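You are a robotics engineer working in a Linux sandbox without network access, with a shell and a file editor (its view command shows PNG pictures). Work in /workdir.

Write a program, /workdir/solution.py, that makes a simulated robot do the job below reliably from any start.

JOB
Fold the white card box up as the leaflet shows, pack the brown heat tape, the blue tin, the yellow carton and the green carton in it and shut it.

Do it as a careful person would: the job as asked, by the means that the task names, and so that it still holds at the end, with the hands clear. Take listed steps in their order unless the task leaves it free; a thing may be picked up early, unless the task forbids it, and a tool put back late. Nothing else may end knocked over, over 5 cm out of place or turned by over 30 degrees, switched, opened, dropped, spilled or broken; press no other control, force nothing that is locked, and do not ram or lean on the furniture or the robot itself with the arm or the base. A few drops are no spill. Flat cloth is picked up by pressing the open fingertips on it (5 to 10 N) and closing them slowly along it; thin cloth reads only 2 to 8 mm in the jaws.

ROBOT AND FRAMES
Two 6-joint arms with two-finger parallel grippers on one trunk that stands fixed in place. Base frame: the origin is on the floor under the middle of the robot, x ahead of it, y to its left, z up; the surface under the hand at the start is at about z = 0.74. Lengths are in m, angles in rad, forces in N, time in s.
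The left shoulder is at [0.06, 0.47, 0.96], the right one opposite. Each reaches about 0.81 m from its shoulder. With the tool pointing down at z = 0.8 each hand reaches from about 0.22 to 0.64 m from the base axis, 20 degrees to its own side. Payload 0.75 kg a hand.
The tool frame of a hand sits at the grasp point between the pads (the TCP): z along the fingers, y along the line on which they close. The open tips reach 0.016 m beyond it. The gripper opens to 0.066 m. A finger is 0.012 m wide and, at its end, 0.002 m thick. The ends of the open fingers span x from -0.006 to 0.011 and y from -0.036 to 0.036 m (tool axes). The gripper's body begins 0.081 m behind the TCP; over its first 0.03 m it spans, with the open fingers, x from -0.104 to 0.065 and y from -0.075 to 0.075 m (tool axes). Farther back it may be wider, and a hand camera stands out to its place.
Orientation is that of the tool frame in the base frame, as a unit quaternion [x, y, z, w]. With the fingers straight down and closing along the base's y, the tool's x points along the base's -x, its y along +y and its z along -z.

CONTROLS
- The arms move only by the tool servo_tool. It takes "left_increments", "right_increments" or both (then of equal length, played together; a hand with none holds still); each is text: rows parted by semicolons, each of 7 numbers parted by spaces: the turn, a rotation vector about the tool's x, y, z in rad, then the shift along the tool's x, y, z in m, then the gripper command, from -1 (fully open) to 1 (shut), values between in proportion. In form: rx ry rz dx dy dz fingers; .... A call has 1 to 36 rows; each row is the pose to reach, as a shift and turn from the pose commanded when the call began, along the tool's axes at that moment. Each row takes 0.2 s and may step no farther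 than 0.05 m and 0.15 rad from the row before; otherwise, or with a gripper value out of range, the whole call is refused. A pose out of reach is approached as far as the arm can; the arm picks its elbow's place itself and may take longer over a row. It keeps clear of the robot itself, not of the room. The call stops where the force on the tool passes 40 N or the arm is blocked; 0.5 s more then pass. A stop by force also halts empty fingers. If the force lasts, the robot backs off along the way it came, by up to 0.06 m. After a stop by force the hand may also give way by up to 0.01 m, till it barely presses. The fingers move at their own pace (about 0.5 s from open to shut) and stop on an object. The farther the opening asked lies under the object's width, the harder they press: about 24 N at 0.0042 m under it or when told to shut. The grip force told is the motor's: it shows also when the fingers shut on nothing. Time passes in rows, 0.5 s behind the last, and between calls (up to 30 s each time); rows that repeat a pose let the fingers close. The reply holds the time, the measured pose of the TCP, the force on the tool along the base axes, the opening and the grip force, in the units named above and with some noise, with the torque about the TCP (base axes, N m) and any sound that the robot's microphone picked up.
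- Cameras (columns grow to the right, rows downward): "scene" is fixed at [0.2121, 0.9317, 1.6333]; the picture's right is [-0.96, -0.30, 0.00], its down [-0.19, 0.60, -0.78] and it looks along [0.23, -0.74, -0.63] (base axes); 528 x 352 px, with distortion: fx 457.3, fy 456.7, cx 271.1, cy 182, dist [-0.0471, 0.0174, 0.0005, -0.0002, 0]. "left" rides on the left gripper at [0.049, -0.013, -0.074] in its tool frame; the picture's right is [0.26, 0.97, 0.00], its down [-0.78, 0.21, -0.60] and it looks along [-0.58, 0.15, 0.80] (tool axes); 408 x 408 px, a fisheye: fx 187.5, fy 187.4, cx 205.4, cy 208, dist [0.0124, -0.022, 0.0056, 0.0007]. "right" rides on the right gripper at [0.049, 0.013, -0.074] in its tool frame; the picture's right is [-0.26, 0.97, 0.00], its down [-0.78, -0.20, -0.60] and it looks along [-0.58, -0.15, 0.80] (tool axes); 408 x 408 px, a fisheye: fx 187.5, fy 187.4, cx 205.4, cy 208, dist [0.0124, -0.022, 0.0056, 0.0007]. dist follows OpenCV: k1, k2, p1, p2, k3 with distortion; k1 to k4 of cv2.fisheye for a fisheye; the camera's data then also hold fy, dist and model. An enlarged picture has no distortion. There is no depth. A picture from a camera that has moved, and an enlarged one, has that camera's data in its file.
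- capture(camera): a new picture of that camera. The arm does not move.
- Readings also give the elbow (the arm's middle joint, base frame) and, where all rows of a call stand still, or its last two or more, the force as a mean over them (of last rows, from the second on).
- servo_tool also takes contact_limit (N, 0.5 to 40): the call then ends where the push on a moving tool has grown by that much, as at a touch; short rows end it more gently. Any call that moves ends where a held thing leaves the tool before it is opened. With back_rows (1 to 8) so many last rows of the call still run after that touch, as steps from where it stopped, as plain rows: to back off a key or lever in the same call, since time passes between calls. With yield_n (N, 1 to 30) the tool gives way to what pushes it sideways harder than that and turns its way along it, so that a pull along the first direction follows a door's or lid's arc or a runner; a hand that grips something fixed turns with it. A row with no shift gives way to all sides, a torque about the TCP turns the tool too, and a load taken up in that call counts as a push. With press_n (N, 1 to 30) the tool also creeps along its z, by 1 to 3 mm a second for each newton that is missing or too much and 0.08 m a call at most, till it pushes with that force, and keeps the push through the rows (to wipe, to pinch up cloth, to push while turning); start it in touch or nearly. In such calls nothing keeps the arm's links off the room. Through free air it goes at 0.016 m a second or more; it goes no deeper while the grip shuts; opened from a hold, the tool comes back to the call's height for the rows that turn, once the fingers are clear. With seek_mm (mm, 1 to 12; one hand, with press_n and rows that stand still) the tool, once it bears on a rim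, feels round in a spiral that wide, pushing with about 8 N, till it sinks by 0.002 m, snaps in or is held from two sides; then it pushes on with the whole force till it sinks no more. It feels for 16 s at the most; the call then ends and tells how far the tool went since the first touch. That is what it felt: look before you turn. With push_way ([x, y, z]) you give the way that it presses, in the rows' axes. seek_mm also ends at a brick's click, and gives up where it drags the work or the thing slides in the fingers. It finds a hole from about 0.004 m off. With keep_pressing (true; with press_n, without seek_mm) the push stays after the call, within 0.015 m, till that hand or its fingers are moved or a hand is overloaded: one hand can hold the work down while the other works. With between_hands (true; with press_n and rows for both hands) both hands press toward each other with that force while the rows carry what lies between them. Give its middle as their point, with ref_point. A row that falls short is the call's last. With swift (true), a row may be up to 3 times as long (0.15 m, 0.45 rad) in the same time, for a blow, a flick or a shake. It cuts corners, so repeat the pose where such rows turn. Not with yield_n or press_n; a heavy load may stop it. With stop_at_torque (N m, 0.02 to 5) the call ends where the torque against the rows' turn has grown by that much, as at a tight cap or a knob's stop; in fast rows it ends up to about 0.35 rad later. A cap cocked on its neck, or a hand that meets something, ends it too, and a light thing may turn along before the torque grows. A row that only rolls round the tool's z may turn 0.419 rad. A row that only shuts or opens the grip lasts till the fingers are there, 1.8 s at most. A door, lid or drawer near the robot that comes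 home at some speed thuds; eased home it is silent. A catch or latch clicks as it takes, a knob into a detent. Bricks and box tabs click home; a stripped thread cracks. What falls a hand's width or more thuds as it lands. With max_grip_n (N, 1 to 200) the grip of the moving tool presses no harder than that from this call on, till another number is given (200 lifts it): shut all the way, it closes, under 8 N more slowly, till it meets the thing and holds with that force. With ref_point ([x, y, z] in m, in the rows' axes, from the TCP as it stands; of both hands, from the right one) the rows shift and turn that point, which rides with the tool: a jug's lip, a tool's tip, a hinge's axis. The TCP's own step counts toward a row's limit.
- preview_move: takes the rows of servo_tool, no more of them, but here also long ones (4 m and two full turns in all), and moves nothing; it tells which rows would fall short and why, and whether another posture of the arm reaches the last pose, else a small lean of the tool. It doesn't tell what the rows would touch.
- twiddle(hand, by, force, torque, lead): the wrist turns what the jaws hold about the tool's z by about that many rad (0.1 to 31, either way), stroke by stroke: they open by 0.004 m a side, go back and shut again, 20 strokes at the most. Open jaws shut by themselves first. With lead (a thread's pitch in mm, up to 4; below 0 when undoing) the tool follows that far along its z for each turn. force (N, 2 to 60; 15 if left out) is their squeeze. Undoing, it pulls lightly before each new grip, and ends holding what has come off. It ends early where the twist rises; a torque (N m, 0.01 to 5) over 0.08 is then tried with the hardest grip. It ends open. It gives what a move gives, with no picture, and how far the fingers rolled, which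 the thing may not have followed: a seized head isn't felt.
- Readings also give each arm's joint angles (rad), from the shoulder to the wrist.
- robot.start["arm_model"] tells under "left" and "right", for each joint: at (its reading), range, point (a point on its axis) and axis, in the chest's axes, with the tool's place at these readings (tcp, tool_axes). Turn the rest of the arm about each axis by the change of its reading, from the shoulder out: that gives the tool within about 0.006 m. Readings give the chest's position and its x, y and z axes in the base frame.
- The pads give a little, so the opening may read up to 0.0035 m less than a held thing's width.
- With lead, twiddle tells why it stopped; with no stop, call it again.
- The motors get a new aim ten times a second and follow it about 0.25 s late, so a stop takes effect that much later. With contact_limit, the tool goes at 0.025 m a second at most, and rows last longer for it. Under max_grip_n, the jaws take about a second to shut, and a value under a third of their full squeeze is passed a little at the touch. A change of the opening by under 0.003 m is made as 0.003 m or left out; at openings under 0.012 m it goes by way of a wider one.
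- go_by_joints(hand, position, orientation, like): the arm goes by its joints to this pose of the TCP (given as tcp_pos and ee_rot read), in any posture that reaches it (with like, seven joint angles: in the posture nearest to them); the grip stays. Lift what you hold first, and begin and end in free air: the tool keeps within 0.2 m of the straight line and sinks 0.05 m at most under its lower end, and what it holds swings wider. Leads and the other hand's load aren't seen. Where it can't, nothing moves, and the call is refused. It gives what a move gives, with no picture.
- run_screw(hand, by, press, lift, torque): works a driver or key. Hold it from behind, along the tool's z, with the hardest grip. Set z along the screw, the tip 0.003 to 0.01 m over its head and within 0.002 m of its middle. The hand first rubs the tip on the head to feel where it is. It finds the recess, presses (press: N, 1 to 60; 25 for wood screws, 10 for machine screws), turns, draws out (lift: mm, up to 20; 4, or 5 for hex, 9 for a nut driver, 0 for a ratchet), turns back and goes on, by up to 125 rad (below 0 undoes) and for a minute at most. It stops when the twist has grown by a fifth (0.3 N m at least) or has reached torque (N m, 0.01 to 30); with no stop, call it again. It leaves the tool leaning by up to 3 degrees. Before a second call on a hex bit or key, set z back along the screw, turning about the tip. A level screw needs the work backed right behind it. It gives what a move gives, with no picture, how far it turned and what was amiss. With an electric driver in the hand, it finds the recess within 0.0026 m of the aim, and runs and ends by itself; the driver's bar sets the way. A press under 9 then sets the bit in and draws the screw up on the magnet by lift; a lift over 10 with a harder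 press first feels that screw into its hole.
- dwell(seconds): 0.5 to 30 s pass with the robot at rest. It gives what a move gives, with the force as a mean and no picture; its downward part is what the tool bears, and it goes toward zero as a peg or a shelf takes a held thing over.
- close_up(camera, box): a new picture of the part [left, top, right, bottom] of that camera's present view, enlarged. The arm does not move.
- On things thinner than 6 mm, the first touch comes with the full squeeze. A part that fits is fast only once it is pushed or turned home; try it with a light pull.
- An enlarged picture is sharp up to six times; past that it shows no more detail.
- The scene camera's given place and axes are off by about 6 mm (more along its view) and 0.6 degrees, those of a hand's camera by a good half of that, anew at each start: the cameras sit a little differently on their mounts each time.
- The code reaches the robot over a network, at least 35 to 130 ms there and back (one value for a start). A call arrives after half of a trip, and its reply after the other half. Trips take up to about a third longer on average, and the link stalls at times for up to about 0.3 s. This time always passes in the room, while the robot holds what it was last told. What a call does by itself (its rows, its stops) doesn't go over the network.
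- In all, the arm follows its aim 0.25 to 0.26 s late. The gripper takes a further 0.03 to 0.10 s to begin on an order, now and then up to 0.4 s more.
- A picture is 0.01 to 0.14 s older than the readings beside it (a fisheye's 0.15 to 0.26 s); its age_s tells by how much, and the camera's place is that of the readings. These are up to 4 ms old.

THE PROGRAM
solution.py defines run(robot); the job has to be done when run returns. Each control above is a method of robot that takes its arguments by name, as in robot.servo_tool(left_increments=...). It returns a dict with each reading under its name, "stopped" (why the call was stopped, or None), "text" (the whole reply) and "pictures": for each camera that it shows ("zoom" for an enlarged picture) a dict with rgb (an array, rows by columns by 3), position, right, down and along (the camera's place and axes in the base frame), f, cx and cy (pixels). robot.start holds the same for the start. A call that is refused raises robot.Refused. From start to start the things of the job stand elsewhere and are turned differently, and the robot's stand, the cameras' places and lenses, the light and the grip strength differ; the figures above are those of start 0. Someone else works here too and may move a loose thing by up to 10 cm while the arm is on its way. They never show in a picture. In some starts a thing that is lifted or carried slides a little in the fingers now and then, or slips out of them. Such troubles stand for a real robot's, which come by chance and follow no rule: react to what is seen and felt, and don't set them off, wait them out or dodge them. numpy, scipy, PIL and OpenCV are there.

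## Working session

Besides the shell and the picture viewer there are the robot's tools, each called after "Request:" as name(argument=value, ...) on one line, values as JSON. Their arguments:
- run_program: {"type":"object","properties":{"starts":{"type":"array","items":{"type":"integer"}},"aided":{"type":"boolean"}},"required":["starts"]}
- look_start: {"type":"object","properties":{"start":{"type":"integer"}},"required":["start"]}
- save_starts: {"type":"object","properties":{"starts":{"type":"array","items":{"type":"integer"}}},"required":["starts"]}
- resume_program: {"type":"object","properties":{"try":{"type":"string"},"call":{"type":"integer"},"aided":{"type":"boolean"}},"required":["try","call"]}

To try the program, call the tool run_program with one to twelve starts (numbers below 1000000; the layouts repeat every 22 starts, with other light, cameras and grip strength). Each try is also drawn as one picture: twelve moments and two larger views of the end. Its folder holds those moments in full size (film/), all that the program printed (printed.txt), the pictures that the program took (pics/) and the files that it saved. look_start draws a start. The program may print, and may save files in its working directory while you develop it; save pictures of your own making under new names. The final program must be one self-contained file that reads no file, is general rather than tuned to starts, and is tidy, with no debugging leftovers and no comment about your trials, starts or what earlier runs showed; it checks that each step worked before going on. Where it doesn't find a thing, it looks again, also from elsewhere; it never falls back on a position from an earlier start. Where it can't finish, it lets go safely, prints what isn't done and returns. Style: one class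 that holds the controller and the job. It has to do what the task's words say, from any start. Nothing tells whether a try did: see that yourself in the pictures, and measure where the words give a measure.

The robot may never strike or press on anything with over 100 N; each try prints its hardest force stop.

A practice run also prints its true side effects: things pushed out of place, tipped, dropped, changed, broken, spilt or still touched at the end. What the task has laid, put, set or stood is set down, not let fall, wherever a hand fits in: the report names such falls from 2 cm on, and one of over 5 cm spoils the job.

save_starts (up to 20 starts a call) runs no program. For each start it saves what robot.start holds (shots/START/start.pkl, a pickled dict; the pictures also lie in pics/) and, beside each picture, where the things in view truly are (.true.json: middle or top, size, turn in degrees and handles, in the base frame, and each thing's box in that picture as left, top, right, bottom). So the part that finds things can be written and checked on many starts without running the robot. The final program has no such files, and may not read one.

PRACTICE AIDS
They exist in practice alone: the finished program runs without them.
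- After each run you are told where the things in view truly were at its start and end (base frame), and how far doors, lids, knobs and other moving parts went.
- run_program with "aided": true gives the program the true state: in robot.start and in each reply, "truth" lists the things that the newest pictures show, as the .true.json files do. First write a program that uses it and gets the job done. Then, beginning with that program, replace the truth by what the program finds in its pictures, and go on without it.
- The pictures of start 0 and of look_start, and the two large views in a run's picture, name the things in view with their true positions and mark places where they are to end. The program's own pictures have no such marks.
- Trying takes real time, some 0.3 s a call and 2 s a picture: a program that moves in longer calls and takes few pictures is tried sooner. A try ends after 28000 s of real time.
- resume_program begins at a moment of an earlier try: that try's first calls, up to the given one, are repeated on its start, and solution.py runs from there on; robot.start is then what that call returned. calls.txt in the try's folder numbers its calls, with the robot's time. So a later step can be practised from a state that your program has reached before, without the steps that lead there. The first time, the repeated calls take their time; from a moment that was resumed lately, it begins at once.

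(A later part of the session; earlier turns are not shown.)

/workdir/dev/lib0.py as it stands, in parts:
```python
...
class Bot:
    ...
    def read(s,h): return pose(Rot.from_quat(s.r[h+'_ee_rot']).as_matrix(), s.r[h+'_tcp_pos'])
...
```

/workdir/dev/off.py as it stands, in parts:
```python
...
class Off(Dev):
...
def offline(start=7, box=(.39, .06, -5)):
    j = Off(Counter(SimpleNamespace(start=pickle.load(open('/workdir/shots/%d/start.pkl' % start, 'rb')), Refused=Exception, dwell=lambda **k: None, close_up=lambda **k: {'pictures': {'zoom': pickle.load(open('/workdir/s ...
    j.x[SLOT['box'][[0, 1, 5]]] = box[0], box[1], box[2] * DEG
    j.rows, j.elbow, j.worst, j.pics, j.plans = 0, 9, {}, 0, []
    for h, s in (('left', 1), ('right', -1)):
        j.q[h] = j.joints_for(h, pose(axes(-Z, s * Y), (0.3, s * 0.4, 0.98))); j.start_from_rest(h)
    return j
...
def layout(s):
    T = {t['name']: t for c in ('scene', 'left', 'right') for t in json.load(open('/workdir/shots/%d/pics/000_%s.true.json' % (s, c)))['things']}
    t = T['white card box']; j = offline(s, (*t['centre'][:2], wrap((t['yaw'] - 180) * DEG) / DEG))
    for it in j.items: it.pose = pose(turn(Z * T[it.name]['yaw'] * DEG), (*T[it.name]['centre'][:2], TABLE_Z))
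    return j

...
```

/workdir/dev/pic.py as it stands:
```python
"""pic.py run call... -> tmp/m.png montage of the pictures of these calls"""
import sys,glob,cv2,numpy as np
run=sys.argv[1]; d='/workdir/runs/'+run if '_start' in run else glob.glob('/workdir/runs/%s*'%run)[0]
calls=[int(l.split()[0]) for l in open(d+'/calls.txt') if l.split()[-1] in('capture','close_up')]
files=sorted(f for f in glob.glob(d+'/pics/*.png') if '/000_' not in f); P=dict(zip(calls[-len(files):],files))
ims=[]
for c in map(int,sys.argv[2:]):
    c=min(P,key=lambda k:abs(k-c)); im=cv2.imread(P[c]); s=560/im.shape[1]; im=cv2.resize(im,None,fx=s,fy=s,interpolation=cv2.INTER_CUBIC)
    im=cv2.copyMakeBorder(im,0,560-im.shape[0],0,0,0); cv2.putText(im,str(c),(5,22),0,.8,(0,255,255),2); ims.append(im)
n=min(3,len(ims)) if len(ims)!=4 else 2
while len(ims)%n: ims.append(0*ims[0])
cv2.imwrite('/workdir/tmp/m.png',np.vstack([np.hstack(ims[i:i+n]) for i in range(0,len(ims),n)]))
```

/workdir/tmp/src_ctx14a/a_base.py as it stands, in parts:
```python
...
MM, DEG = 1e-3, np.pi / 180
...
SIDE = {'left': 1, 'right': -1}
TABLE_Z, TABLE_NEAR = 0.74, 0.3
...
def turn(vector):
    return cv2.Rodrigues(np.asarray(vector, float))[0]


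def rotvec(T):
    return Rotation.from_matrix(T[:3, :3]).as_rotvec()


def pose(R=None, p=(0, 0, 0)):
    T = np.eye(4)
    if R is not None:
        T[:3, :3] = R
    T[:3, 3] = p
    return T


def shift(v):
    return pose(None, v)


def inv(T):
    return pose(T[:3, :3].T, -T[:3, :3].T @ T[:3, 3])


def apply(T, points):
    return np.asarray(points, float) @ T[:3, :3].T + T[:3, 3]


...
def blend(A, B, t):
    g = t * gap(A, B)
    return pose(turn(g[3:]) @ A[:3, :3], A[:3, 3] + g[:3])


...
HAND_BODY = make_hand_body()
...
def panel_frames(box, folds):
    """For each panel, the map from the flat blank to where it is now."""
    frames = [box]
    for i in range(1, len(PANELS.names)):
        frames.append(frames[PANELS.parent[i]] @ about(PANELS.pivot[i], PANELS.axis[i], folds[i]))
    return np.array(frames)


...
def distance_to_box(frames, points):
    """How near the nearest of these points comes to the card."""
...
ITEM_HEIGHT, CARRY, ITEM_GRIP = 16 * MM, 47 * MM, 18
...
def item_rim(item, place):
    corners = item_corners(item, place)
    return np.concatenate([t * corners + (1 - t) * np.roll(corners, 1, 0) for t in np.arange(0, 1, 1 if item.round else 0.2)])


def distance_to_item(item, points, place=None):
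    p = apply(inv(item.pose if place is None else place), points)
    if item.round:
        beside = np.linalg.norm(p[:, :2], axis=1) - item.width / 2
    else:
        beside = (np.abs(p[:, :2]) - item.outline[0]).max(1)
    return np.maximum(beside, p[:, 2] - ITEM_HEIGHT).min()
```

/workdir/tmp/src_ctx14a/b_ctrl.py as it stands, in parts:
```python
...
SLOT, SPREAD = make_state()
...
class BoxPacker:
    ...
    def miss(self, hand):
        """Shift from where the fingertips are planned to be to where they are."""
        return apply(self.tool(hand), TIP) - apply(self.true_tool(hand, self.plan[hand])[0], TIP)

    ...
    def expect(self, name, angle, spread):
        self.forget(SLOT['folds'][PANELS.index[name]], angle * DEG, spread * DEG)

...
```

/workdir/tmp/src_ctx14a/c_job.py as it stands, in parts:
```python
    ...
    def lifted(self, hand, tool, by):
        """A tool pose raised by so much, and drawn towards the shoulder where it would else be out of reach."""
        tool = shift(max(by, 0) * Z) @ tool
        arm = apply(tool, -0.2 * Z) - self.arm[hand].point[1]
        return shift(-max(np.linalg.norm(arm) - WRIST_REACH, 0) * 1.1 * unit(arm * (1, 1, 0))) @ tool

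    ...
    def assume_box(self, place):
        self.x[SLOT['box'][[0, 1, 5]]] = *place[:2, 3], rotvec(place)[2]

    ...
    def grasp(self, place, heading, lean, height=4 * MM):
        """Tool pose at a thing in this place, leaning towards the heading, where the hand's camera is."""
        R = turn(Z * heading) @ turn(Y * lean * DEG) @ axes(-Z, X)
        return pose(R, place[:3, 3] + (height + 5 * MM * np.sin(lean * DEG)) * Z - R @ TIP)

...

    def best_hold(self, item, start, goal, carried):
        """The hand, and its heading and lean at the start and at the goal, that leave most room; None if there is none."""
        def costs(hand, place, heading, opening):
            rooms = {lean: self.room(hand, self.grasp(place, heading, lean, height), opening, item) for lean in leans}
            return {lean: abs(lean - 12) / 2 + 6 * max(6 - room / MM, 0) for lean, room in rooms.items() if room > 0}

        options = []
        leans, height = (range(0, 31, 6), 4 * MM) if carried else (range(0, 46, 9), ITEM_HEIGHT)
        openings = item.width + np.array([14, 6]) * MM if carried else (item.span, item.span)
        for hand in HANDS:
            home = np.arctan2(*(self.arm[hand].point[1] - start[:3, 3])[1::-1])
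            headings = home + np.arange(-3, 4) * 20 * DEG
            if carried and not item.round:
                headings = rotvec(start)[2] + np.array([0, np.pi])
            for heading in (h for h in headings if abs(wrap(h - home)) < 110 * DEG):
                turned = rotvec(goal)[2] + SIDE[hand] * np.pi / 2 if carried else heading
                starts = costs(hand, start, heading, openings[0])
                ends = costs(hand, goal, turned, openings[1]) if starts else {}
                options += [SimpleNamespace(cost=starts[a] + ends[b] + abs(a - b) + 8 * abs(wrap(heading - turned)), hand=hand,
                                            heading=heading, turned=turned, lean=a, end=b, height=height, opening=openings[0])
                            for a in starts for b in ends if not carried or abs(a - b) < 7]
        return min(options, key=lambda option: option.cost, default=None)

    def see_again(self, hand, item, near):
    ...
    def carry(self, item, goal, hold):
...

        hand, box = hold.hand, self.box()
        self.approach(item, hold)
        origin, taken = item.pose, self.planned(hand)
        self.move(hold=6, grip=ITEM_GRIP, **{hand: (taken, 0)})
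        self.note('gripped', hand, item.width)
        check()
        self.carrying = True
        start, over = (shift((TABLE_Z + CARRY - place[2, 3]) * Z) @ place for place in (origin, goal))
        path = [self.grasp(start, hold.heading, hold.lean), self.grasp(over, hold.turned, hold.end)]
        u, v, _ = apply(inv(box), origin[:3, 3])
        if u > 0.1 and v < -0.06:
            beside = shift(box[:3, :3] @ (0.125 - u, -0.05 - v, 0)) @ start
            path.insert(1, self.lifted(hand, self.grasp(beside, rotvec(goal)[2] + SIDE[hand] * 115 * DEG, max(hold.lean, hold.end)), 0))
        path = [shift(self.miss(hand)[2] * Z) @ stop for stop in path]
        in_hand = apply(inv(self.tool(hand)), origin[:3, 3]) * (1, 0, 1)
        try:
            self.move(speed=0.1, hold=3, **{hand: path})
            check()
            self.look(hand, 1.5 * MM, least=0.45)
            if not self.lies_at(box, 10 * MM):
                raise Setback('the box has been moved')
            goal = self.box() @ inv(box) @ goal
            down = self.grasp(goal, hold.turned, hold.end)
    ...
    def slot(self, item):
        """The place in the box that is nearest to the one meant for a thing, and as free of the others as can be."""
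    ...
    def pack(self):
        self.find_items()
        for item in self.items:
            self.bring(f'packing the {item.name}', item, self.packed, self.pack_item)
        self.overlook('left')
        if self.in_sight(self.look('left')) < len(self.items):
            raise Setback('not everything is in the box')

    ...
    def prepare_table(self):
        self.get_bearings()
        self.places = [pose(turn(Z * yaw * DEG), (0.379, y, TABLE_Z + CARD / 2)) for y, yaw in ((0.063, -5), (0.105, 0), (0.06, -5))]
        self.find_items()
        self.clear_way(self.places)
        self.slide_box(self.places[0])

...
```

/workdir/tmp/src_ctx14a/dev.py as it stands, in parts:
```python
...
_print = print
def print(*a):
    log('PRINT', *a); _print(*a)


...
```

```bash
cd /workdir; awk '/CHECKPOINT folding the back/{f=1} f' runs/083_start35/log.txt | cut -c1-200 | head -120
```

```text
CHECKPOINT folding the back wall and the lid call 447 t 875.9
  #451 find_items brown 518 224 fill 0.78 (T+3 +0 +0 tilt 0) box [123.4 171.7]
  #451 find_items blue 549 106 fill 0.80 (T+4 -1 +0 tilt 0) box [163.7  56.3]
  #451 find_items yellow 535 -18 fill 0.87 (T+3 +1 +0 +0 tilt 0) box [157.9 -67.6]
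  #451 find_items green 537 -94 fill 0.84 (T+3 +1 +0 -3 tilt 0) box [ 165.8 -143.6]
  plan brown heat tape left heading 92>86 lean 12>12 cost 1
  #453 approach brown 517 224 fill 0.88 (T+4 +0 +0 tilt 0) box [123.0 171.7]
   #457 at l w 60.8/0N miss [-1.3 -1.0 -1.2] F [-2  1  3]
   #458 gripped l w 46.0(47.0)/16N miss [-0.8 -1.9 -1.4] F [3 0 5]
#460 carry l 381 64 -4.1 fit 0.77/179 (T+3 -2 +0) | inner 88/T92
   #464 down l w 45.8/16N miss [1.9 2.3 0.2] F [-1  0  6]
  #467 leave brown 354 95 fill 0.83 (T+3 -0 +0 tilt 0) box [-28.5  29.5]
  plan blue tin left heading 103>86 lean 12>12 cost 15
  #469 approach blue 549 107 fill 0.83 (T+4 -2 +0 tilt 0) box [164.6  54.8]
   #474 at l w 58.0/0N miss [ 0.3 -1.0  1.1] F [-18  10   4]
   #475 gripped l w 43.6(45.0)/16N miss [ 1.0 -0.8  0.8] F [-12   7   2]
#477 carry l 381 64 -4.1 fit 0.76/178 (T+3 -2 +0) | inner 88/T92
   #480 down l w 43.6/16N miss [-1.0  0.5  0.3] F [-4  4  6]
  #483 leave blue 412 91 fill 0.88 (T+3 -1 +0 tilt 0) box [29.0 28.9]
  plan yellow carton left heading 134>134 lean 27>27 cost 15
  #485 approach yellow 534 -17 fill 0.84 (T+4 -0 +0 +2 tilt 0) box [158.6 -69.4]
   #489 at l w 15.8/0N miss [-1.1 -0.5  0.5] F [ 3 -2  3]
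   #490 shoved l w 16.0/1N miss [ 0.1  4.6 -0.3] F [ 11 -12   1]
  #492 leave yellow 536 17 fill 0.87 (T+3 +0 +0 +1 tilt 0) box [157.7 -36.0]
  plan yellow carton left heading 171>86 lean 30>24 cost 33
  #494 approach yellow 536 17 fill 0.86 (T+3 -0 +0 -0 tilt 0) box [157.7 -35.4]
   #498 at l w 47.8/0N miss [ 0.4 -0.7 -1.3] F [-4  4  2]
   #499 gripped l w 33.2(34.0)/16N miss [ 1.0  0.0 -1.8] F [-5  5  4]
#501 carry l 381 64 -4.3 fit 0.86/60 (T+3 -2 +0) | inner 88/T92
   #505 down l w 33.2/15N miss [ 0.6 -1.7  2.9] F [-8  8  8]
  #508 leave yellow 347 34 fill 0.21 (T+3 +0 +0 -1 tilt 0) box [-30.8 -33.0]
  #510 leave yellow 347 33 fill 0.82 (T+3 +1 +0 +2 tilt 0) box [-30.7 -33.6]
  plan green carton right heading 272>-94 lean 12>12 cost 1
   #512 drift l 4.4 mm 0.44 deg
  #514 approach green 537 -92 fill 0.89 (T+3 -1 +0 +1 tilt 0) box [ 167.8 -144.6]
   #518 at r w 52.0/0N miss [2.0 2.5 2.3] F [-1  0 -5]
   #519 gripped r w 37.2(38.0)/16N miss [3.5 4.3 9.1] F [-6 -5 -2]
  #520 STOP ['pack_item', 'carry', 'move'] stopped in row 6 (right hand): the held thing left the tool; the commanded pose is now the measured 
PRINT packing the green carton: stopped in row 6 (right hand): the held thing left the tool; the commanded pose is now the measured one
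   #523 drift l 6.0 mm 0.32 deg
   #525 drift r 4.8 mm 0.34 deg
#527 find_box l 381 62 -4.2 fit 0.82/238 (T+3 +0 +0) | inner 88/T92
  #531 find_items brown 531 315 fill 0.12 (T-174 -220 +3 tilt 0) box [131.1 263.9]
  #531 find_items blue 413 90 fill 0.95 (T+2 +0 +3 tilt 0) box [29.6 30.6]
  #531 find_items yellow 675 201 fill 0.00 (T-325 -167 +3 +85 tilt 0) box [283.2 160.7]
  #531 find_items green 536 -89 fill 0.84 (T+3 +0 +0 -1 tilt 0) box [ 165.6 -139.0]
   #533 drift l 4.7 mm 0.25 deg
  #535 find_items brown 496 333 fill 0.18 (T-139 -238 +3 tilt 0) box [ 95.2 278.6]
  #535 find_items blue 413 93 fill 0.86 (T+2 -3 +3 tilt 0) box [29.8 33.2]
  #535 find_items yellow 417 -300 fill 0.00 (T-67 +334 +3 -26 tilt 0) box [  62.4 -357.7]
  #535 find_items green 536 -88 fill 0.89 (T+3 -1 +0 +0 tilt 0) box [ 165.5 -138.0]
  #539 find_items brown 355 94 fill 0.94 (T+2 +1 +3 tilt 0) box [-28.6  30.8]
  #539 find_items blue 413 89 fill 0.96 (T+2 +1 +3 tilt 0) box [30.0 29.6]
  #539 find_items yellow 348 33 fill 0.85 (T+2 +1 +3 +0 tilt 0) box [-31.1 -31.0]
  #539 find_items green 518 -45 fill 0.00 (T+21 -44 +0 +82 tilt 0) box [144.9 -96.4]
  plan green carton right heading 261>-94 lean 12>12 cost 10
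  #543 approach green 536 -87 fill 0.89 (T+3 -2 +0 -2 tilt 0) box [ 165.5 -137.0]
   #548 at r w 52.0/0N miss [2.5 1.0 1.8] F [-17 -12   3]
   #549 gripped r w 37.2(38.0)/16N miss [2.3 2.0 0.0] F [0 1 1]
#551 carry r 317 93 -13.0 fit 0.61/141 (T+4 -1 -0) | inner 88/T92
  #552 STOP ['pack_item', 'carry', 'move'] stopped in row 7 (right hand): the held thing left the tool; the commanded pose is now the measured 
PRINT packing the green carton: stopped in row 7 (right hand): the held thing left the tool; the commanded pose is now the measured one
   #555 drift l 4.6 mm 0.58 deg
#559 find_box l 318 92 -13.0 fit 0.85/224 (T+2 +0 -0) | inner 88/T92
  #563 find_items brown 535 346 fill 0.15 (T-235 -217 +3 tilt 0) box [155.3 296.3]
  #563 find_items blue 690 -67 fill 0.00 (T-333 +181 +3 tilt 0) box [398.3 -71.4]
  #563 find_items yellow 675 207 fill 0.00 (T-391 -138 +3 +76 tilt 0) box [322.7 192.0]
  #563 find_items green 455 4 fill 0.87 (T+4 +1 +0 -1 tilt 0) box [153.9 -54.3]
  #567 find_items brown 496 336 fill 0.18 (T-196 -207 +3 tilt 0) box [119.1 277.9]
  #567 find_items blue 677 -133 fill 0.00 (T-320 +247 +3 tilt 0) box [ 400.5 -138.2]
  #567 find_items yellow 416 -295 fill 0.00 (T-132 +364 +3 -35 tilt 0) box [ 182.3 -355.4]
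  #567 find_items green 456 6 fill 0.91 (T+3 -1 +0 +1 tilt 0) box [154.1 -52.6]
  #571 find_items brown 298 129 fill 0.47 (T+2 +0 +3 tilt 0) box [-27.9  31.7]
  #571 find_items blue 354 114 fill 0.95 (T+3 +0 +3 tilt 0) box [30.5 29.8]
  #571 find_items yellow 514 -36 fill 0.00 (T-230 +105 +3 +77 tilt 0) box [219.8 -80.6]
  #571 find_items green 456 5 fill 0.88 (T+3 +0 +0 +1 tilt 0) box [154.0 -54.1]
   #573 drift l 4.9 mm 0.49 deg
  #575 find_items brown 497 333 fill 0.27 (T-197 -204 +3 tilt 0) box [120.3 275.2]
  #575 find_items blue 354 117 fill 0.93 (T+3 -3 +3 tilt 0) box [29.8 32.7]
  #575 find_items yellow 512 -238 fill 0.03 (T-228 +307 +3 -22 tilt 0) box [ 263.4 -278.1]
  #575 find_items green 455 6 fill 0.89 (T+4 -1 +0 +1 tilt 0) box [153.5 -52.8]
   #577 drift r 5.8 mm 0.42 deg
  #579 find_items brown 298 129 fill 0.45 (T+2 +0 +3 tilt 0) box [-27.5  31.8]
  #579 find_items blue 354 114 fill 0.96 (T+3 +0 +3 tilt 0) box [30.5 29.8]
  #579 find_items yellow 412 -25 fill 0.00 (T-128 +94 +3 +71 tilt 0) box [117.9 -92.3]
  #579 find_items green 455 5 fill 0.68 (T+4 +0 +0 +1 tilt 0) box [153.4 -54.2]
  #583 find_items brown 548 -250 fill 0.00 (T-248 +379 +3 tilt 0) box [ 301.6 -281.8]
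  #583 find_items blue 836 -152 fill 0.00 (T-479 +266 +3 tilt 0) box [ 560.0 -121.4]
  #583 find_items yellow 833 -159 fill 0.00 (T-549 +228 +3 -11 tilt 0) box [ 558.5 -128.9]
  #583 find_items green 456 6 fill 0.44 (T+3 -1 +0 -1 tilt 0) box [154.5 -52.5]
PRINT packing: the yellow carton cannot be found
   #585 drift r 4.7 mm 0.64 deg
#587 find_box l 318 92 -13.0 fit 0.87/222 (T+2 +0 -0) | inner 88/T92
  #591 find_items brown 494 324 fill 0.16 (T-194 -195 +3 tilt 0) box [119.8 265.7]
  #591 find_items blue 692 -66 fill 0.00 (T-335 +180 +3 tilt 0) box [400.6 -69.9]
  #591 find_items yellow 677 209 fill 0.00 (T-393 -140 +3 +77 tilt 0) box [323.6 194.2]
  #591 find_items green 455 4 fill 0.87 (T+4 +1 +0 -1 tilt 0) box [153.8 -54.4]
   #593 drift l 1.4 mm 0.70 deg
  #595 find_items brown 498 335 fill 0.27 (T-198 -206 +3 tilt 0) box [120.9 277.2]
  #595 find_items blue 710 136 fill 0.00 (T-353 -22 +3 tilt 0) box [372.6 130.5]
  #595 find_items yellow 416 -298 fill 0.00 (T-132 +367 +3 -35 tilt 0) box [ 183.3 -357.5]
  #595 find_items green 456 6 fill 0.91 (T+3 -1 +0 -1 tilt 0) box [154.1 -52.7]
  #599 find_items brown 297 129 fill 0.46 (T+3 +0 +3 tilt 0) box [-28.5  31.5]
  #599 find_items blue 354 114 fill 0.96 (T+3 +0 +3 tilt 0) box [30.5 29.7]
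  #599 find_items yellow 486 206 fill 0.00 (T-202 -137 +3 -10 tilt 0) box [138.2 148.4]
  #599 find_items green 455 5 fill 0.87 (T+4 +0 +0 +1 tilt 0) box [153.4 -54.3]
  #603 find_items brown 495 332 fill 0.21 (T-195 -203 +3 tilt 0) box [119.0 273.7]
  #603 find_items blue 354 117 fill 0.93 (T+3 -3 +3 tilt 0) box [29.8 32.6]
  #603 find_items yellow 517 -253 fill 0.04 (T-233 +322 +3 -23 tilt 0) box [ 272.0 -291.8]
  #603 find_items green 455 6 fill 0.89 (T+4 -1 +0 -1 tilt 0) box [153.5 -52.9]
  #607 find_items brown 298 129 fill 0.45 (T+2 +0 +3 tilt 0) box [-27.5  31.7]
  #607 find_items blue 354 114 fill 0.96 (T+3 +0 +3 tilt 0) box [30.5 29.7]
  #607 find_items yellow 411 -25 fill 0.00 (T-127 +94 +3 +70 tilt 0) box [117.6 -93.3]
  #607 find_items green 454 5 fill 0.69 (T+5 +0 +0 +1 tilt 0) box [152.8 -54.4]
  #611 find_items brown 724 -251 fill 0.00 (T-424 +380 +3 tilt 0) box [ 473.3 -243.4]
  #611 find_items blue 836 -156 fill 0.00 (T-479 +270 +3 tilt 0) box [ 560.2 -125.1]
  #611 find_items yellow 833 -162 fill 0.00 (T-549 +231 +3 -11 tilt 0) box [ 559.2 -132.3]
  #611 find_items green 457 5 fill 0.41 (T+2 -0 +0 -2 tilt 0) box [155.2 -53.1]
PRINT packing: the yellow carton cannot be found
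#615 find_box l 318 92 -13.0 fit 0.85/223 (T+2 +0 -0) | inner 88/T92 | flap ~68
```

```bash
cd /workdir; grep -n "green" runs/083_start39/log.txt | head -12 | cut -c1-200; python3 dev/pic.py 083_start35 543 551 559 571; grep -h "has been moved\|not where it was" runs/08[23]*/printed.txt | sort | uniq -c
```

```text
14:  #32 find_items green 500 -154 fill 0.84 (T+1 +4 +0 +1 tilt 0) box [282.7 -84.0]
15:  plan green carton right heading -204>-204 lean 9>9 cost 3
16:  #36 approach green 468 -211 fill 0.65 (T-21 -21 +0 +1 tilt 0) box [ 291.5 -148.6]
17:PRINT setting the green carton aside: it has been moved
22:  #48 find_items green 675 219 fill 0.00 (T-228 -451 +0 -54 tilt 0) box [194.9 317.8]
26:  #52 find_items green 448 -243 fill 0.86 (T-1 +11 +0 +3 tilt 0) box [ 295.8 -186.9]
211:  #489 find_items green 674 217 fill 0.00 (T-223 -456 +0 -55 tilt 0) box [280.6 176.5]
216:  #493 find_items green 456 -253 fill 0.65 (T-5 +14 +0 +3 tilt 0) box [  98.3 -308.0]
262:  #585 find_items green 450 -245 fill 0.03 (T+1 +6 +0 +8 tilt 0) box [  92.7 -301.8]
266:  #589 find_items green 455 -251 fill 0.67 (T-4 +12 +0 +3 tilt 0) box [  97.9 -307.0]
270:  #593 find_items green 485 212 fill 0.00 (T-34 -451 +0 +44 tilt 0) box [ 93.9 156.5]
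271:  plan green carton right heading 308>-94 lean 12>12 cost 6
      1 lifting the wing+ panel: the box is not where it was
      1 lifting the wing- panel: the box is not where it was
      1 packing the blue tin: it has been moved
      8 packing the green carton: the box is not where it was
      2 packing the yellow carton: it has been moved
      2 setting the green carton aside: it has been moved
```

View /workdir/tmp/m.png

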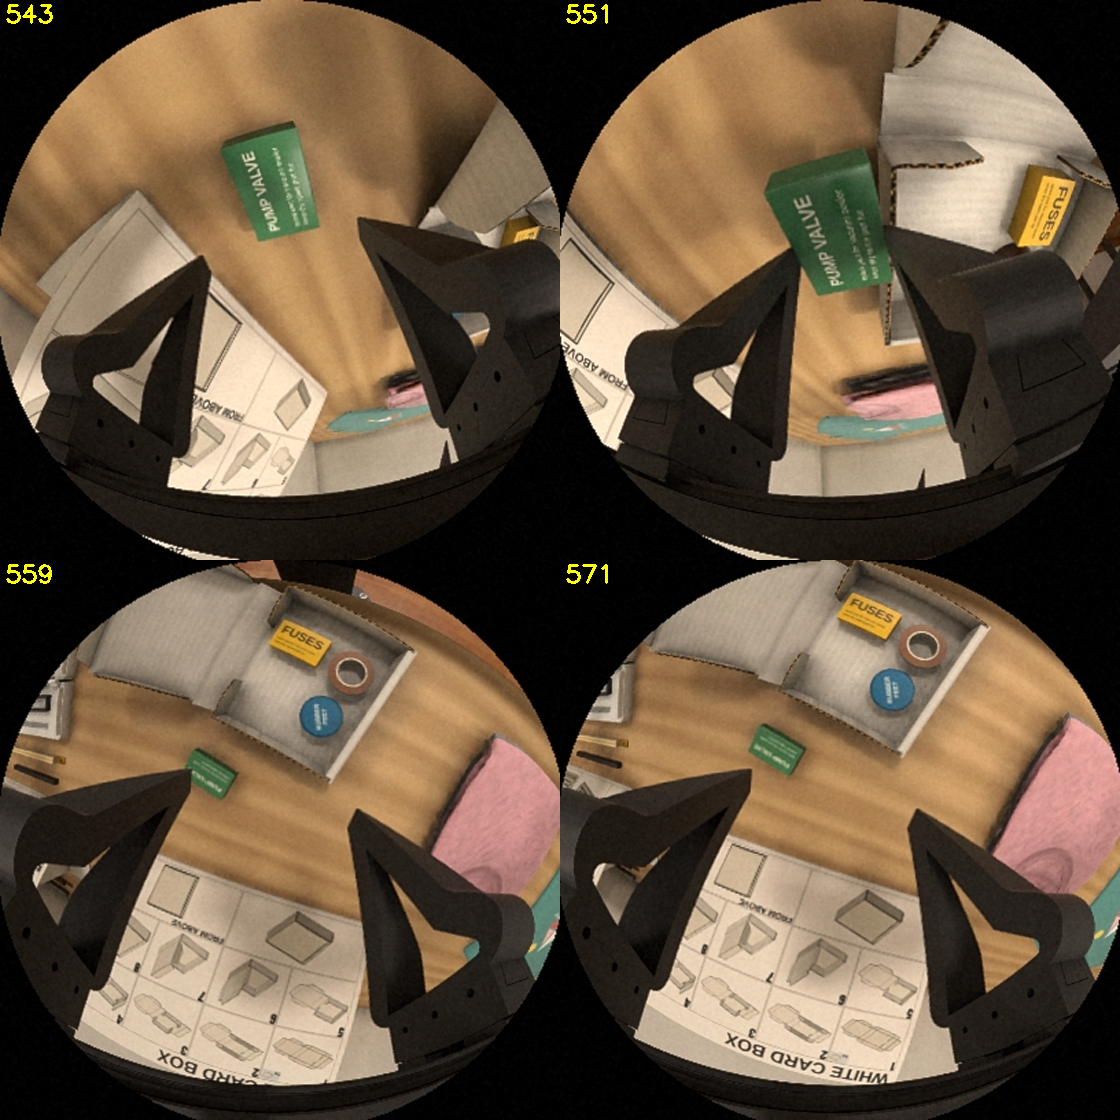

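```bash
cd /workdir; ls -t dev | head -20; grep -l "pack_item\|\.pack()" dev/*.py; cat dev/t39.py; for f in $(grep -l "pack_item\|\.pack()" dev/*.py | tail -2); do echo "--- $f"; cat $f; done
```

```text
t40.py
off.py
t39.py
t38.py
t37.py
t36.py
t35.py
t34.py
t33.py
t32.py
t30.py
t20.py
t31.py
sum.py
t29.py
t28.py
t27.py
t26.py
t25.py
t24.py
dev/t11.py
dev/t14.py
exec(open('/workdir/dev/off.py').read())
Off.look=lambda self,*a,**k:None
for s in range(22):
    j=layout(s); j.talk=False
    place=pose(turn(Z*-5*DEG),(0.379,0.063,TABLE_Z+CARD/2)); b=j.x[SLOT['box']].copy()
    for it in j.items: it.pose=None
    try: j.drag_blank(place,6); end='ok'
    except Trouble as e: end=str(e)
    print(s,b[:2]*1000,round(b[5]/DEG),end,'; '.join('%s %.0f %s'%(k,d*1000,w) for k,(d,w,f) in j.worst.items() if k in('stand','hands','elbow')))
--- dev/t11.py
exec(open('/workdir/dev/off.py').read())
FOLDED={'side+':89,'side-':89,'front':90,'top':80,'inner':100,'front ear+':90,'front ear-':90,'back ear+':88,'back ear-':88,'back':32,'wing+':90,'wing-':90,'flap':68}
for s in map(int,sys.argv[1:]):
    j=layout(s); j.talk=False; j.quiet=True; t0=time.time(); p0=[i.pose[:2,3].copy() for i in j.items]
    try:
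        j.prepare_table(); moved=['%s%s'%(i.name[:2],np.round((i.pose[:2,3]-p)*1000)) for i,p in zip(j.items,p0) if np.linalg.norm(i.pose[:2,3]-p)>1e-3]
        j.slide_box(j.places[2])
        for n,a in FOLDED.items(): j.expect(n,a,1)
        j.pack(); end='ok'
    except Trouble as e:
        while e.__context__: e=e.__context__
        end="FAIL %s "%e+">".join("%s:%d"%(f.name,f.lineno) for f in traceback.extract_tb(e.__traceback__))
    print(s,end,'x %.3f'%j.places[0][0,3],moved,' | '.join(j.plans),'%.0fs'%(time.time()-t0),flush=True)
--- dev/t14.py
exec(open('/workdir/dev/off.py').read())
FOLDED={'side+':89,'side-':89,'front':90,'top':80,'inner':100,'front ear+':90,'front ear-':90,'back ear+':88,'back ear-':88,'back':32,'wing+':90,'wing-':90,'flap':68}
for s in map(int,sys.argv[1:]):
    j=layout(s); j.talk=False; j.quiet=True; j.talk=False; t0=time.time(); p0=[i.pose[:2,3].copy() for i in j.items]
    try:
        j.prepare_table(); moved=['%s%s'%(i.name[:2],np.round((i.pose[:2,3]-p)*1000)) for i,p in zip(j.items,p0) if np.linalg.norm(i.pose[:2,3]-p)>1e-3]
        j.slide_box(j.places[2])
        for n,a in FOLDED.items(): j.expect(n,a,1)
        j.quiet=False; j.worst={}; j.pack(); end='ok'
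    except Trouble as e:
        while e.__context__: e=e.__context__
        end="FAIL %s "%e+">".join("%s:%d"%(f.name,f.lineno) for f in traceback.extract_tb(e.__traceback__))
    print(s,end,'x %.3f'%j.places[0][0,3],moved,'; '.join('%s %.0f %s@%s' % (k, d * 1000, w, f) for k, (d, w, f) in j.worst.items() if d * 1000 < {'hands':30,'table':20,'stand':20,'box':10,'wristbend':15,'elbow':18}.get(k, 4) and k[:2]!='F:'),'%.0fs'%(time.time()-t0),flush=True)
```

```bash
cd /workdir; python3 - <<'E'
import re
p='src/c_job.py'; s=open(p).read()
old=s[s.index("        start, over = (shift((TABLE_Z + CARRY"):s.index("        in_hand = apply(")]
s=s.replace(old,"        path = [shift(self.miss(hand)[2] * Z) @ stop for stop in self.carry_path(origin, goal, hold)]\n")
s=s.replace('''    def best_hold(self, item, start, goal, carried):''','''    def carry_path(self, start, goal, hold):
        """Tool poses that take a thing just over the height of the box's walls, and round the raised lid."""
        start, over = (shift((TABLE_Z + CARRY - place[2, 3]) * Z) @ place for place in (start, goal))
        box, path = self.box(), [self.grasp(start, hold.heading, hold.lean)]
        u, v, _ = apply(inv(box), start[:3, 3])
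        if v < -0.17 and u < 0.16:
            path.append(self.lifted(hold.hand, shift((0.16 - u) * box[:3, 0]) @ path[0], 0))
        if v < -0.06:
            beside = shift(box[:3, :3] @ (0.125 - u, -0.05 - v, 0)) @ start
            heading = rotvec(goal)[2] + SIDE[hold.hand] * 115 * DEG
            path.append(self.lifted(hold.hand, self.grasp(beside, heading, max(hold.lean, hold.end)), 0))
        return path + [self.grasp(over, hold.turned, hold.end)]

    def way_is_free(self, item, start, goal, hold):
        """Whether the hand and the thing in it get past the box's panels."""
        path, frames = self.carry_path(start, goal, hold), self.frames()
        held = apply(inv(path[0]), item_rim(item, start) + (TABLE_Z + CARRY - start[2, 3]) * Z)
        tools = (blend(a, b, t) for a, b in zip(path, path[1:]) for t in np.linspace(0, 1, 12))
        return all(distance_to_box(frames, apply(tool, held)) > 2 * MM and distance_to_box(frames, apply(tool, HAND_BODY)) > 7 * MM
                   for tool in tools)

    def best_hold(self, item, start, goal, carried):''')
s=s.replace('''        return min(options, key=lambda option: option.cost, default=None)
''','''        options.sort(key=lambda option: option.cost)
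        return next((hold for hold in options if not carried or self.way_is_free(item, start, goal, hold)), None)
''')
open(p,'w').write(s)
E
cat > dev/t41.py <<'E'
"""grid of item places: is there a hold with a free way? (F: hold exists only without the way check)"""
exec(open('/workdir/dev/off.py').read())
FOLDED={'side+':89,'side-':89,'front':90,'top':90,'inner':90,'front ear+':90,'front ear-':90,'back ear+':88,'back ear-':88,'back':32,'wing+':90,'wing-':90,'flap':68}
j=offline(7,(.379,.06,-5)); j.free_x=.6
for n,a in FOLDED.items(): j.expect(n,a,1)
for it in j.items: it.pose=shift((2,2,TABLE_Z))
it=j.items[int(sys.argv[1])]; goal=j.slot(it); free=Off.way_is_free
for x in np.arange(.62,.39,-.02):
    row=''
    for y in np.arange(.3,-.31,-.04):
        for yaw in ([0] if it.round else [10,100]):
            it.pose=pose(turn(Z*yaw*DEG),(x,y,TABLE_Z))
            if distance_to_box(j.frames(),item_rim(it,it.pose)+.003*Z)<.002 or abs(apply(inv(j.box()),it.pose[:3,3])[0])<.085 and y<.13 and y>-.17: row+='#'; continue
            Off.way_is_free=lambda *a:True; a=j.best_hold(it,it.pose,goal,True)
            Off.way_is_free=free; b=a and j.best_hold(it,it.pose,goal,True)
            row+='.' if not a else 'F' if not b else b.hand[0] if b.cost==a.cost else b.hand[0].upper()
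        row+=' '
    print('%.2f'%x,row,flush=True); it.pose=shift((2,2,TABLE_Z))
E
(timeout 500 python3 dev/t41.py 3 > tmp/g3.txt &  timeout 500 python3 dev/t41.py 2 > tmp/g2.txt; wait); cat tmp/g3.txt tmp/g2.txt
```

```text
Traceback (most recent call last):
  File "/workdir/dev/t41.py", line 18, in <module>
    print('%.2f'%x,row,flush=True); it.pose=shift((2,2,TABLE_Z))
    ~~~~~^^^^^^^^^^^^^^^^^^^^^^^^^
TypeError: print() got an unexpected keyword argument 'flush'
Traceback (most recent call last):
  File "/workdir/dev/t41.py", line 18, in <module>
    print('%.2f'%x,row,flush=True); it.pose=shift((2,2,TABLE_Z))
    ~~~~~^^^^^^^^^^^^^^^^^^^^^^^^^
TypeError: print() got an unexpected keyword argument 'flush'
```

```bash
cd /workdir; sed -i "s/print('%.2f'%x,row,flush=True)/_print('%.2f'%x,row,flush=True)/" dev/t41.py; export OMP_NUM_THREADS=1; time (timeout 500 python3 dev/t41.py 3 > tmp/g3.txt &  timeout 500 python3 dev/t41.py 2 > tmp/g2.txt; wait); cat tmp/g3.txt tmp/g2.txt
```

```text
0.62 ll ll ll ll l. .. .. .. .. .. r. r. r. r. r. r. 
0.60 ll ll ll ll ll .. .. .. .. .. r. r. r. rr rr rr 
0.58 ll ll ll ll ll ll .. .. .. r. r. r. rr rr rr rr 
0.56 ll ll ll ll ll ll .l .. .. r. r. rr rr rr rr rr 
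0.54 ll ll ll ll ll ll ll .l .. r. rr rr rr rr rr rR 
0.52 ll ll ll ll ll ll ll .l .. .r .r .r rr rR rR RR 
0.50 ll ll ll ll ll #. l. .. r. .. .. .F .R rR RF FF 
0.48 ll ll ll ll ## ## ## ## ## .. .. .. .R rF RF RF 
0.46 ll ll ll ll ## ## ## ## ## .. .. .. .R .F RF RF 
0.44 ll ll ll ll ## ## ## ## ## ## ## ## .F .F RF FF 
0.42 ll ll ll ll ## ## ## ## ## ## ## ## .F .F FF FF 
0.40 ll ll ll ll ## ## ## ## ## ## ## ## .F .F FF FF 
0.62 ll ll ll ll l. .. .. .. .. .. r. r. r. r. r. r. 
0.60 ll ll ll ll ll .. .. .. .. .. r. r. r. rr rr rr 
0.58 ll ll ll ll ll ll .. .. .. r. r. r. rr rr rr rr 
0.56 ll ll ll ll ll ll .l .. .. r. r. rr rr rr rr rr 
0.54 ll ll ll ll ll ll ll .l .. r. rr rr rr rr rr rR 
0.52 ll ll ll ll ll ll ll .l .. .r .r Rr Rr rR rR RR 
0.50 ll ll ll ll ll l. l. .. r. .. .. .F .R rR RR RR 
0.48 ll ll ll ll ## ## ## ## ## .. .. .. .R rF RR RF 
0.46 ll ll ll ll ## ## ## ## ## .. .. .. .R .F RR RF 
0.44 ll ll ll ll ## ## ## ## ## ## ## ## .F .F RR RF 
0.42 ll ll ll ll ## ## ## ## ## ## ## ## .F .F FF FF 
0.40 ll ll ll ll ## ## ## ## ## ## ## ## .F .F FF FF 
real	0m58.917s
user	1m47.509s
sys	0m0.127s
```

```bash
cd /workdir; cat > dev/t42.py <<'E'
"""dry run of packing with an item moved by up to 10 cm: t42.py first last repeats"""
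exec(open('/workdir/dev/off.py').read())
FOLDED={'side+':89,'side-':89,'front':90,'top':90,'inner':90,'front ear+':90,'front ear-':90,'back ear+':88,'back ear-':88,'back':32,'wing+':90,'wing-':90,'flap':68}
Off.look=lambda self,*a,**k:None
Off.in_sight=lambda self,v:4
Off.keep_place=lambda self:None
for s in range(int(sys.argv[1]),int(sys.argv[2])):
  for rep in range(int(sys.argv[3])):
    rng=np.random.default_rng(s*100+rep)
    j=layout(s); j.talk=False; j.quiet=True; t0=time.time(); what=''
    try:
        j.prepare_table(); j.assume_box(j.places[2])
        for n,a in FOLDED.items(): j.expect(n,a,1)
        while rep:
            it=j.items[rng.integers(4)]; a=rng.uniform(0,7); p=shift(rng.uniform(.05,.1)*np.array([np.cos(a),np.sin(a),0]))@it.pose@pose(turn(Z*rng.normal()*.3))
            rim=item_rim(it,p); flat=panel_frames(j.box(),0*j.x[SLOT['folds']])
            if p[0,3]<j.free_x+.01 and p[1,3]<.27 and distance_to_box(flat,rim+.001*Z)>.003 and all(distance_to_item(o,rim)>.003 for o in j.items if o is not it):
                it.pose=p; what='%s %s'%(it.name[:2],p[:2,3]*1000); break
        j.plans=[]; j.pack(); end='ok'
    except Trouble as e:
        while e.__context__: e=e.__context__
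        end="FAIL %s "%e
    _print(s,rep,end,what,' | '.join(j.plans) if end!='ok' else 'shoves %d'%sum('SHOVE' in p for p in j.plans),'%.0fs'%(time.time()-t0),flush=True)
E
export OMP_NUM_THREADS=1; time (timeout 550 python3 dev/t42.py 0 11 4 > tmp/g3.txt 2>&1 &  timeout 550 python3 dev/t42.py 11 22 4 > tmp/g2.txt 2>&1; wait); cat tmp/g3.txt tmp/g2.txt | cut -c1-250
```

```text
packing the brown heat tape: it is not in the fingers
0 0 FAIL it is not in the fingers   br l 98 l12>12 c2 1s
packing the brown heat tape: it is not in the fingers
0 1 FAIL it is not in the fingers  bl [546.9 114.7] br l 98 l12>12 c2 1s
packing the brown heat tape: it is not in the fingers
0 2 FAIL it is not in the fingers  bl [543.7  72.6] br l 98 l12>12 c2 1s
packing the brown heat tape: it is not in the fingers
0 3 FAIL it is not in the fingers  bl [609.2  97.4] br l 98 l12>12 c2 1s
packing the brown heat tape: it is not in the fingers
1 0 FAIL it is not in the fingers   br l 95 l12>12 c1 2s
packing the brown heat tape: it is not in the fingers
1 1 FAIL it is not in the fingers  bl [559.0  60.6] br l 95 l12>12 c1 3s
packing the brown heat tape: it is not in the fingers
1 2 FAIL it is not in the fingers  gr [ 477.6 -225.1] br l 95 l12>12 c1 2s
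packing the brown heat tape: it is not in the fingers
1 3 FAIL it is not in the fingers  ye [537.0   8.1] br l 95 l12>12 c1 3s
packing the brown heat tape: it is not in the fingers
2 0 FAIL it is not in the fingers   br l 91 l12>12 c1 1s
packing the brown heat tape: it is not in the fingers
2 1 FAIL it is not in the fingers  gr [ 567.8 -175.8] br l 91 l12>12 c1 1s
packing the brown heat tape: it is not in the fingers
2 2 FAIL it is not in the fingers  br [523.5 170.7] br l 87 l12>12 c0 1s
packing the brown heat tape: it is not in the fingers
2 3 FAIL it is not in the fingers  br [514.6 208.5] br l 90 l12>12 c1 1s
packing the brown heat tape: it is not in the fingers
3 0 FAIL it is not in the fingers   br l 96 l12>12 c2 2s
packing the brown heat tape: it is not in the fingers
3 1 FAIL it is not in the fingers  gr [557.3 -32.5] br l 96 l12>12 c2 2s
packing the brown heat tape: it is not in the fingers
3 2 FAIL it is not in the fingers  gr [ 569.7 -187.3] br l 96 l12>12 c2 2s
packing the brown heat tape: it is not in the fingers
3 3 FAIL it is not in the fingers  gr [558.7 -25.9] br l 96 l12>12 c2 2s
packing the brown heat tape: it is not in the fingers
4 0 FAIL it is not in the fingers   br l 100 l12>12 c2 2s
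packing the brown heat tape: it is not in the fingers
4 1 FAIL it is not in the fingers  br [540.5 240.1] br l 94 l12>12 c1 2s
packing the brown heat tape: it is not in the fingers
4 2 FAIL it is not in the fingers  ye [594.8  44.6] br l 100 l12>12 c2 2s
packing the brown heat tape: it is not in the fingers
4 3 FAIL it is not in the fingers  ye [595.4  74.6] br l 100 l12>12 c2 2s
packing the brown heat tape: it is not in the fingers
5 0 FAIL it is not in the fingers   br l 93 l12>12 c1 2s
packing the brown heat tape: it is not in the fingers
5 1 FAIL it is not in the fingers  gr [ 551.5 -192.0] br l 93 l12>12 c1 1s
packing the brown heat tape: it is not in the fingers
5 2 FAIL it is not in the fingers  br [496.2 255.2] br l 94 l12>12 c1 1s
packing the brown heat tape: it is not in the fingers
5 3 FAIL it is not in the fingers  bl [534.8  53.3] br l 93 l12>12 c1 1s
packing the brown heat tape: it is not in the fingers
6 0 FAIL it is not in the fingers   br l 93 l12>12 c1 1s
packing the brown heat tape: it is not in the fingers
6 1 FAIL it is not in the fingers  br [434.5 235.0] br l 88 l12>12 c0 1s
packing the brown heat tape: it is not in the fingers
6 2 FAIL it is not in the fingers  br [575.9 249.5] br l 97 l12>12 c2 1s
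packing the brown heat tape: it is not in the fingers
6 3 FAIL it is not in the fingers  ye [520.7 188.0] br l 93 l12>12 c1 1s
packing the brown heat tape: it is not in the fingers
7 0 FAIL it is not in the fingers   br l 91 l12>12 c1 1s
packing the brown heat tape: it is not in the fingers
7 1 FAIL it is not in the fingers  bl [521.6  29.7] br l 91 l12>12 c1 1s
packing the brown heat tape: it is not in the fingers
7 2 FAIL it is not in the fingers  br [590.1 259.0] br l 98 l12>12 c2 1s
packing the brown heat tape: it is not in the fingers
7 3 FAIL it is not in the fingers  gr [ 592.5 -159.5] br l 91 l12>12 c1 1s
packing the brown heat tape: it is not in the fingers
8 0 FAIL it is not in the fingers   br l 94 l12>12 c1 1s
packing the brown heat tape: it is not in the fingers
8 1 FAIL it is not in the fingers  bl [577.5  90.9] br l 94 l12>12 c1 2s
packing the brown heat tape: it is not in the fingers
8 2 FAIL it is not in the fingers  bl [556.2  51.9] br l 94 l12>12 c1 1s
packing the brown heat tape: it is not in the fingers
8 3 FAIL it is not in the fingers  gr [ 593.2 -215.9] br l 94 l12>12 c1 1s
packing the brown heat tape: it is not in the fingers
9 0 FAIL it is not in the fingers   br l 87 l12>12 c0 1s
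packing the brown heat tape: it is not in the fingers
9 1 FAIL it is not in the fingers  ye [564.4 -84.0] br l 87 l12>12 c0 1s
packing the brown heat tape: it is not in the fingers
9 2 FAIL it is not in the fingers  br [599.6 218.2] br l 95 l12>12 c1 1s
packing the brown heat tape: it is not in the fingers
9 3 FAIL it is not in the fingers  gr [ 626.9 -245.7] br l 87 l12>12 c0 1s
packing the brown heat tape: it is not in the fingers
10 0 FAIL it is not in the fingers   br l 95 l12>12 c1 1s
packing the brown heat tape: it is not in the fingers
10 1 FAIL it is not in the fingers  ye [619.8 -75.6] br l 95 l12>12 c1 1s
packing the brown heat tape: it is not in the fingers
10 2 FAIL it is not in the fingers  bl [555.8 109.8] br l 95 l12>12 c1 1s
packing the brown heat tape: it is not in the fingers
10 3 FAIL it is not in the fingers  bl [594.2 127.8] br l 95 l12>12 c1 1s
packing the brown heat tape: it is not in the fingers
11 0 FAIL it is not in the fingers   br l 91 l12>12 c1 2s
packing the brown heat tape: it is not in the fingers
11 1 FAIL it is not in the fingers  gr [ 532.2 -201.3] br l 91 l12>12 c1 1s
packing the brown heat tape: it is not in the fingers
11 2 FAIL it is not in the fingers  br [516.2 211.7] br l 90 l12>12 c1 2s
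packing the brown heat tape: it is not in the fingers
11 3 FAIL it is not in the fingers  gr [ 575.5 -192.9] br l 91 l12>12 c1 2s
packing the brown heat tape: it is not in the fingers
12 0 FAIL it is not in the fingers   br l 94 l12>12 c1 1s
packing the brown heat tape: it is not in the fingers
12 1 FAIL it is not in the fingers  gr [605.5   6.5] br l 94 l12>12 c1 1s
packing the brown heat tape: it is not in the fingers
12 2 FAIL it is not in the fingers  ye [544.5 107.4] br l 94 l12>12 c1 1s
packing the brown heat tape: it is not in the fingers
12 3 FAIL it is not in the fingers  gr [ 557.7 -121.3] br l 94 l12>12 c1 1s
packing the brown heat tape: it is not in the fingers
13 0 FAIL it is not in the fingers   br l 92 l12>12 c1 2s
packing the brown heat tape: it is not in the fingers
13 1 FAIL it is not in the fingers  bl [536.2 164.9] br l 92 l12>12 c1 2s
packing the brown heat tape: it is not in the fingers
13 2 FAIL it is not in the fingers  bl [556.1  43.4] br l 92 l12>12 c1 3s
packing the brown heat tape: it is not in the fingers
13 3 FAIL it is not in the fingers  ye [566.5  27.5] br l 92 l12>12 c1 2s
packing the brown heat tape: it is not in the fingers
14 0 FAIL it is not in the fingers   br l 93 l12>12 c1 2s
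packing the brown heat tape: it is not in the fingers
14 1 FAIL it is not in the fingers  br [555.3 231.8] br l 94 l12>12 c1 2s
packing the brown heat tape: it is not in the fingers
14 2 FAIL it is not in the fingers  br [402.6 264.3] br l 89 l12>12 c1 2s
packing the brown heat tape: it is not in the fingers
14 3 FAIL it is not in the fingers  bl [558.0  77.8] br l 93 l12>12 c1 2s
packing the brown heat tape: it is not in the fingers
15 0 FAIL it is not in the fingers   br l 98 l12>12 c2 2s
packing the brown heat tape: it is not in the fingers
15 1 FAIL it is not in the fingers  gr [598.0 -17.6] br l 98 l12>12 c2 2s
packing the brown heat tape: it is not in the fingers
15 2 FAIL it is not in the fingers  gr [538.5   2.7] br l 98 l12>12 c2 2s
packing the brown heat tape: it is not in the fingers
15 3 FAIL it is not in the fingers  br [542.4 213.1] br l 92 l12>12 c1 2s
packing the brown heat tape: it is not in the fingers
16 0 FAIL it is not in the fingers   br l 92 l12>12 c1 1s
packing the brown heat tape: it is not in the fingers
16 1 FAIL it is not in the fingers  bl [527.2  22.7] br l 92 l12>12 c1 2s
packing the brown heat tape: it is not in the fingers
16 2 FAIL it is not in the fingers  br [570.7 119.0] br l 125 l12>12 c6 1s
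packing the brown heat tape: it is not in the fingers
16 3 FAIL it is not in the fingers  bl [583.4 140.2] br l 92 l12>12 c1 1s
packing the brown heat tape: it is not in the fingers
17 0 FAIL it is not in the fingers   br l 92 l12>12 c1 2s
packing the brown heat tape: it is not in the fingers
17 1 FAIL it is not in the fingers  br [529.5 262.3] br l 96 l12>12 c2 2s
packing the brown heat tape: it is not in the fingers
17 2 FAIL it is not in the fingers  bl [537.3 156.0] br l 92 l12>12 c1 2s
packing the brown heat tape: it is not in the fingers
17 3 FAIL it is not in the fingers  ye [529.1 -66.2] br l 92 l12>12 c1 2s
packing the brown heat tape: it is not in the fingers
18 0 FAIL it is not in the fingers   br l 104 l12>12 c3 2s
packing the brown heat tape: it is not in the fingers
18 1 FAIL it is not in the fingers  gr [ 569.7 -154.6] br l 104 l12>12 c3 3s
packing the brown heat tape: it is not in the fingers
18 2 FAIL it is not in the fingers  gr [ 562.0 -237.5] br l 104 l12>12 c3 3s
packing the brown heat tape: it is not in the fingers
18 3 FAIL it is not in the fingers  gr [ 548.8 -224.2] br l 104 l12>12 c3 3s
packing the brown heat tape: it is not in the fingers
19 0 FAIL it is not in the fingers   br l 107 l12>12 c3 1s
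packing the brown heat tape: it is not in the fingers
19 1 FAIL it is not in the fingers  ye [606.3  98.5] br l 107 l12>12 c3 1s
packing the brown heat tape: it is not in the fingers
19 2 FAIL it is not in the fingers  ye [565.2 -20.2] br l 107 l12>12 c3 1s
packing the brown heat tape: it is not in the fingers
19 3 FAIL it is not in the fingers  ye [646.3  30.1] br l 107 l12>12 c3 1s
packing the brown heat tape: it is not in the fingers
20 0 FAIL it is not in the fingers   br l 95 l12>12 c1 1s
packing the brown heat tape: it is not in the fingers
20 1 FAIL it is not in the fingers  bl [538.6 133.9] br l 95 l12>12 c1 1s
packing the brown heat tape: it is not in the fingers
20 2 FAIL it is not in the fingers  gr [ 549.8 -221.1] br l 95 l12>12 c1 1s
packing the brown heat tape: it is not in the fingers
20 3 FAIL it is not in the fingers  gr [517.7 -82.0] br l 95 l12>12 c1 1s
packing the brown heat tape: it is not in the fingers
21 0 FAIL it is not in the fingers   br l 127 l24>24 c20 1s
packing the brown heat tape: it is not in the fingers
21 1 FAIL it is not in the fingers  br [553.8 163.9] br l 88 l12>12 c0 2s
packing the brown heat tape: it is not in the fingers
21 2 FAIL it is not in the fingers  br [536.5 171.4] br l 88 l12>12 c0 2s
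packing the brown heat tape: it is not in the fingers
21 3 FAIL it is not in the fingers  bl [572.6 -11.0] br l 127 l24>24 c20 2s
real	1m15.619s
user	2m16.635s
sys	0m0.327s
```

```bash
cd /workdir; sed -i 's/^Off.keep_place=lambda self:None/Off.keep_place=lambda self:None\nOff.holds=lambda *a:True\ndef print(*a): pass/' dev/t42.py
export OMP_NUM_THREADS=1; time (timeout 550 python3 dev/t42.py 0 11 5 > tmp/g3.txt 2>&1 &  timeout 550 python3 dev/t42.py 11 22 5 > tmp/g2.txt 2>&1; wait); cat tmp/g3.txt tmp/g2.txt | grep -c " ok "; cat tmp/g3.txt tmp/g2.txt | grep -v " ok " | cut -c1-250 | head -20;  cat tmp/g3.txt tmp/g2.txt | awk '$2==0{printf "%s:%s ", $1, $5}'
```

```text
109
19 3 FAIL there is no free place for the yellow carton  ye [646.3  30.1] br l 107 l12>12 c3 | bl l 92 l12>12 c8 19s
0:2 1:1 2:0 3:0 4:2 5:1 6:0 7:1 8:2 9:1 10:3 11:1 12:1 13:1 14:1 15:0 16:0 17:1 18:2 19:1 20:0 21:0 
real	6m3.897s
user	10m41.717s
sys	0m0.442s
```

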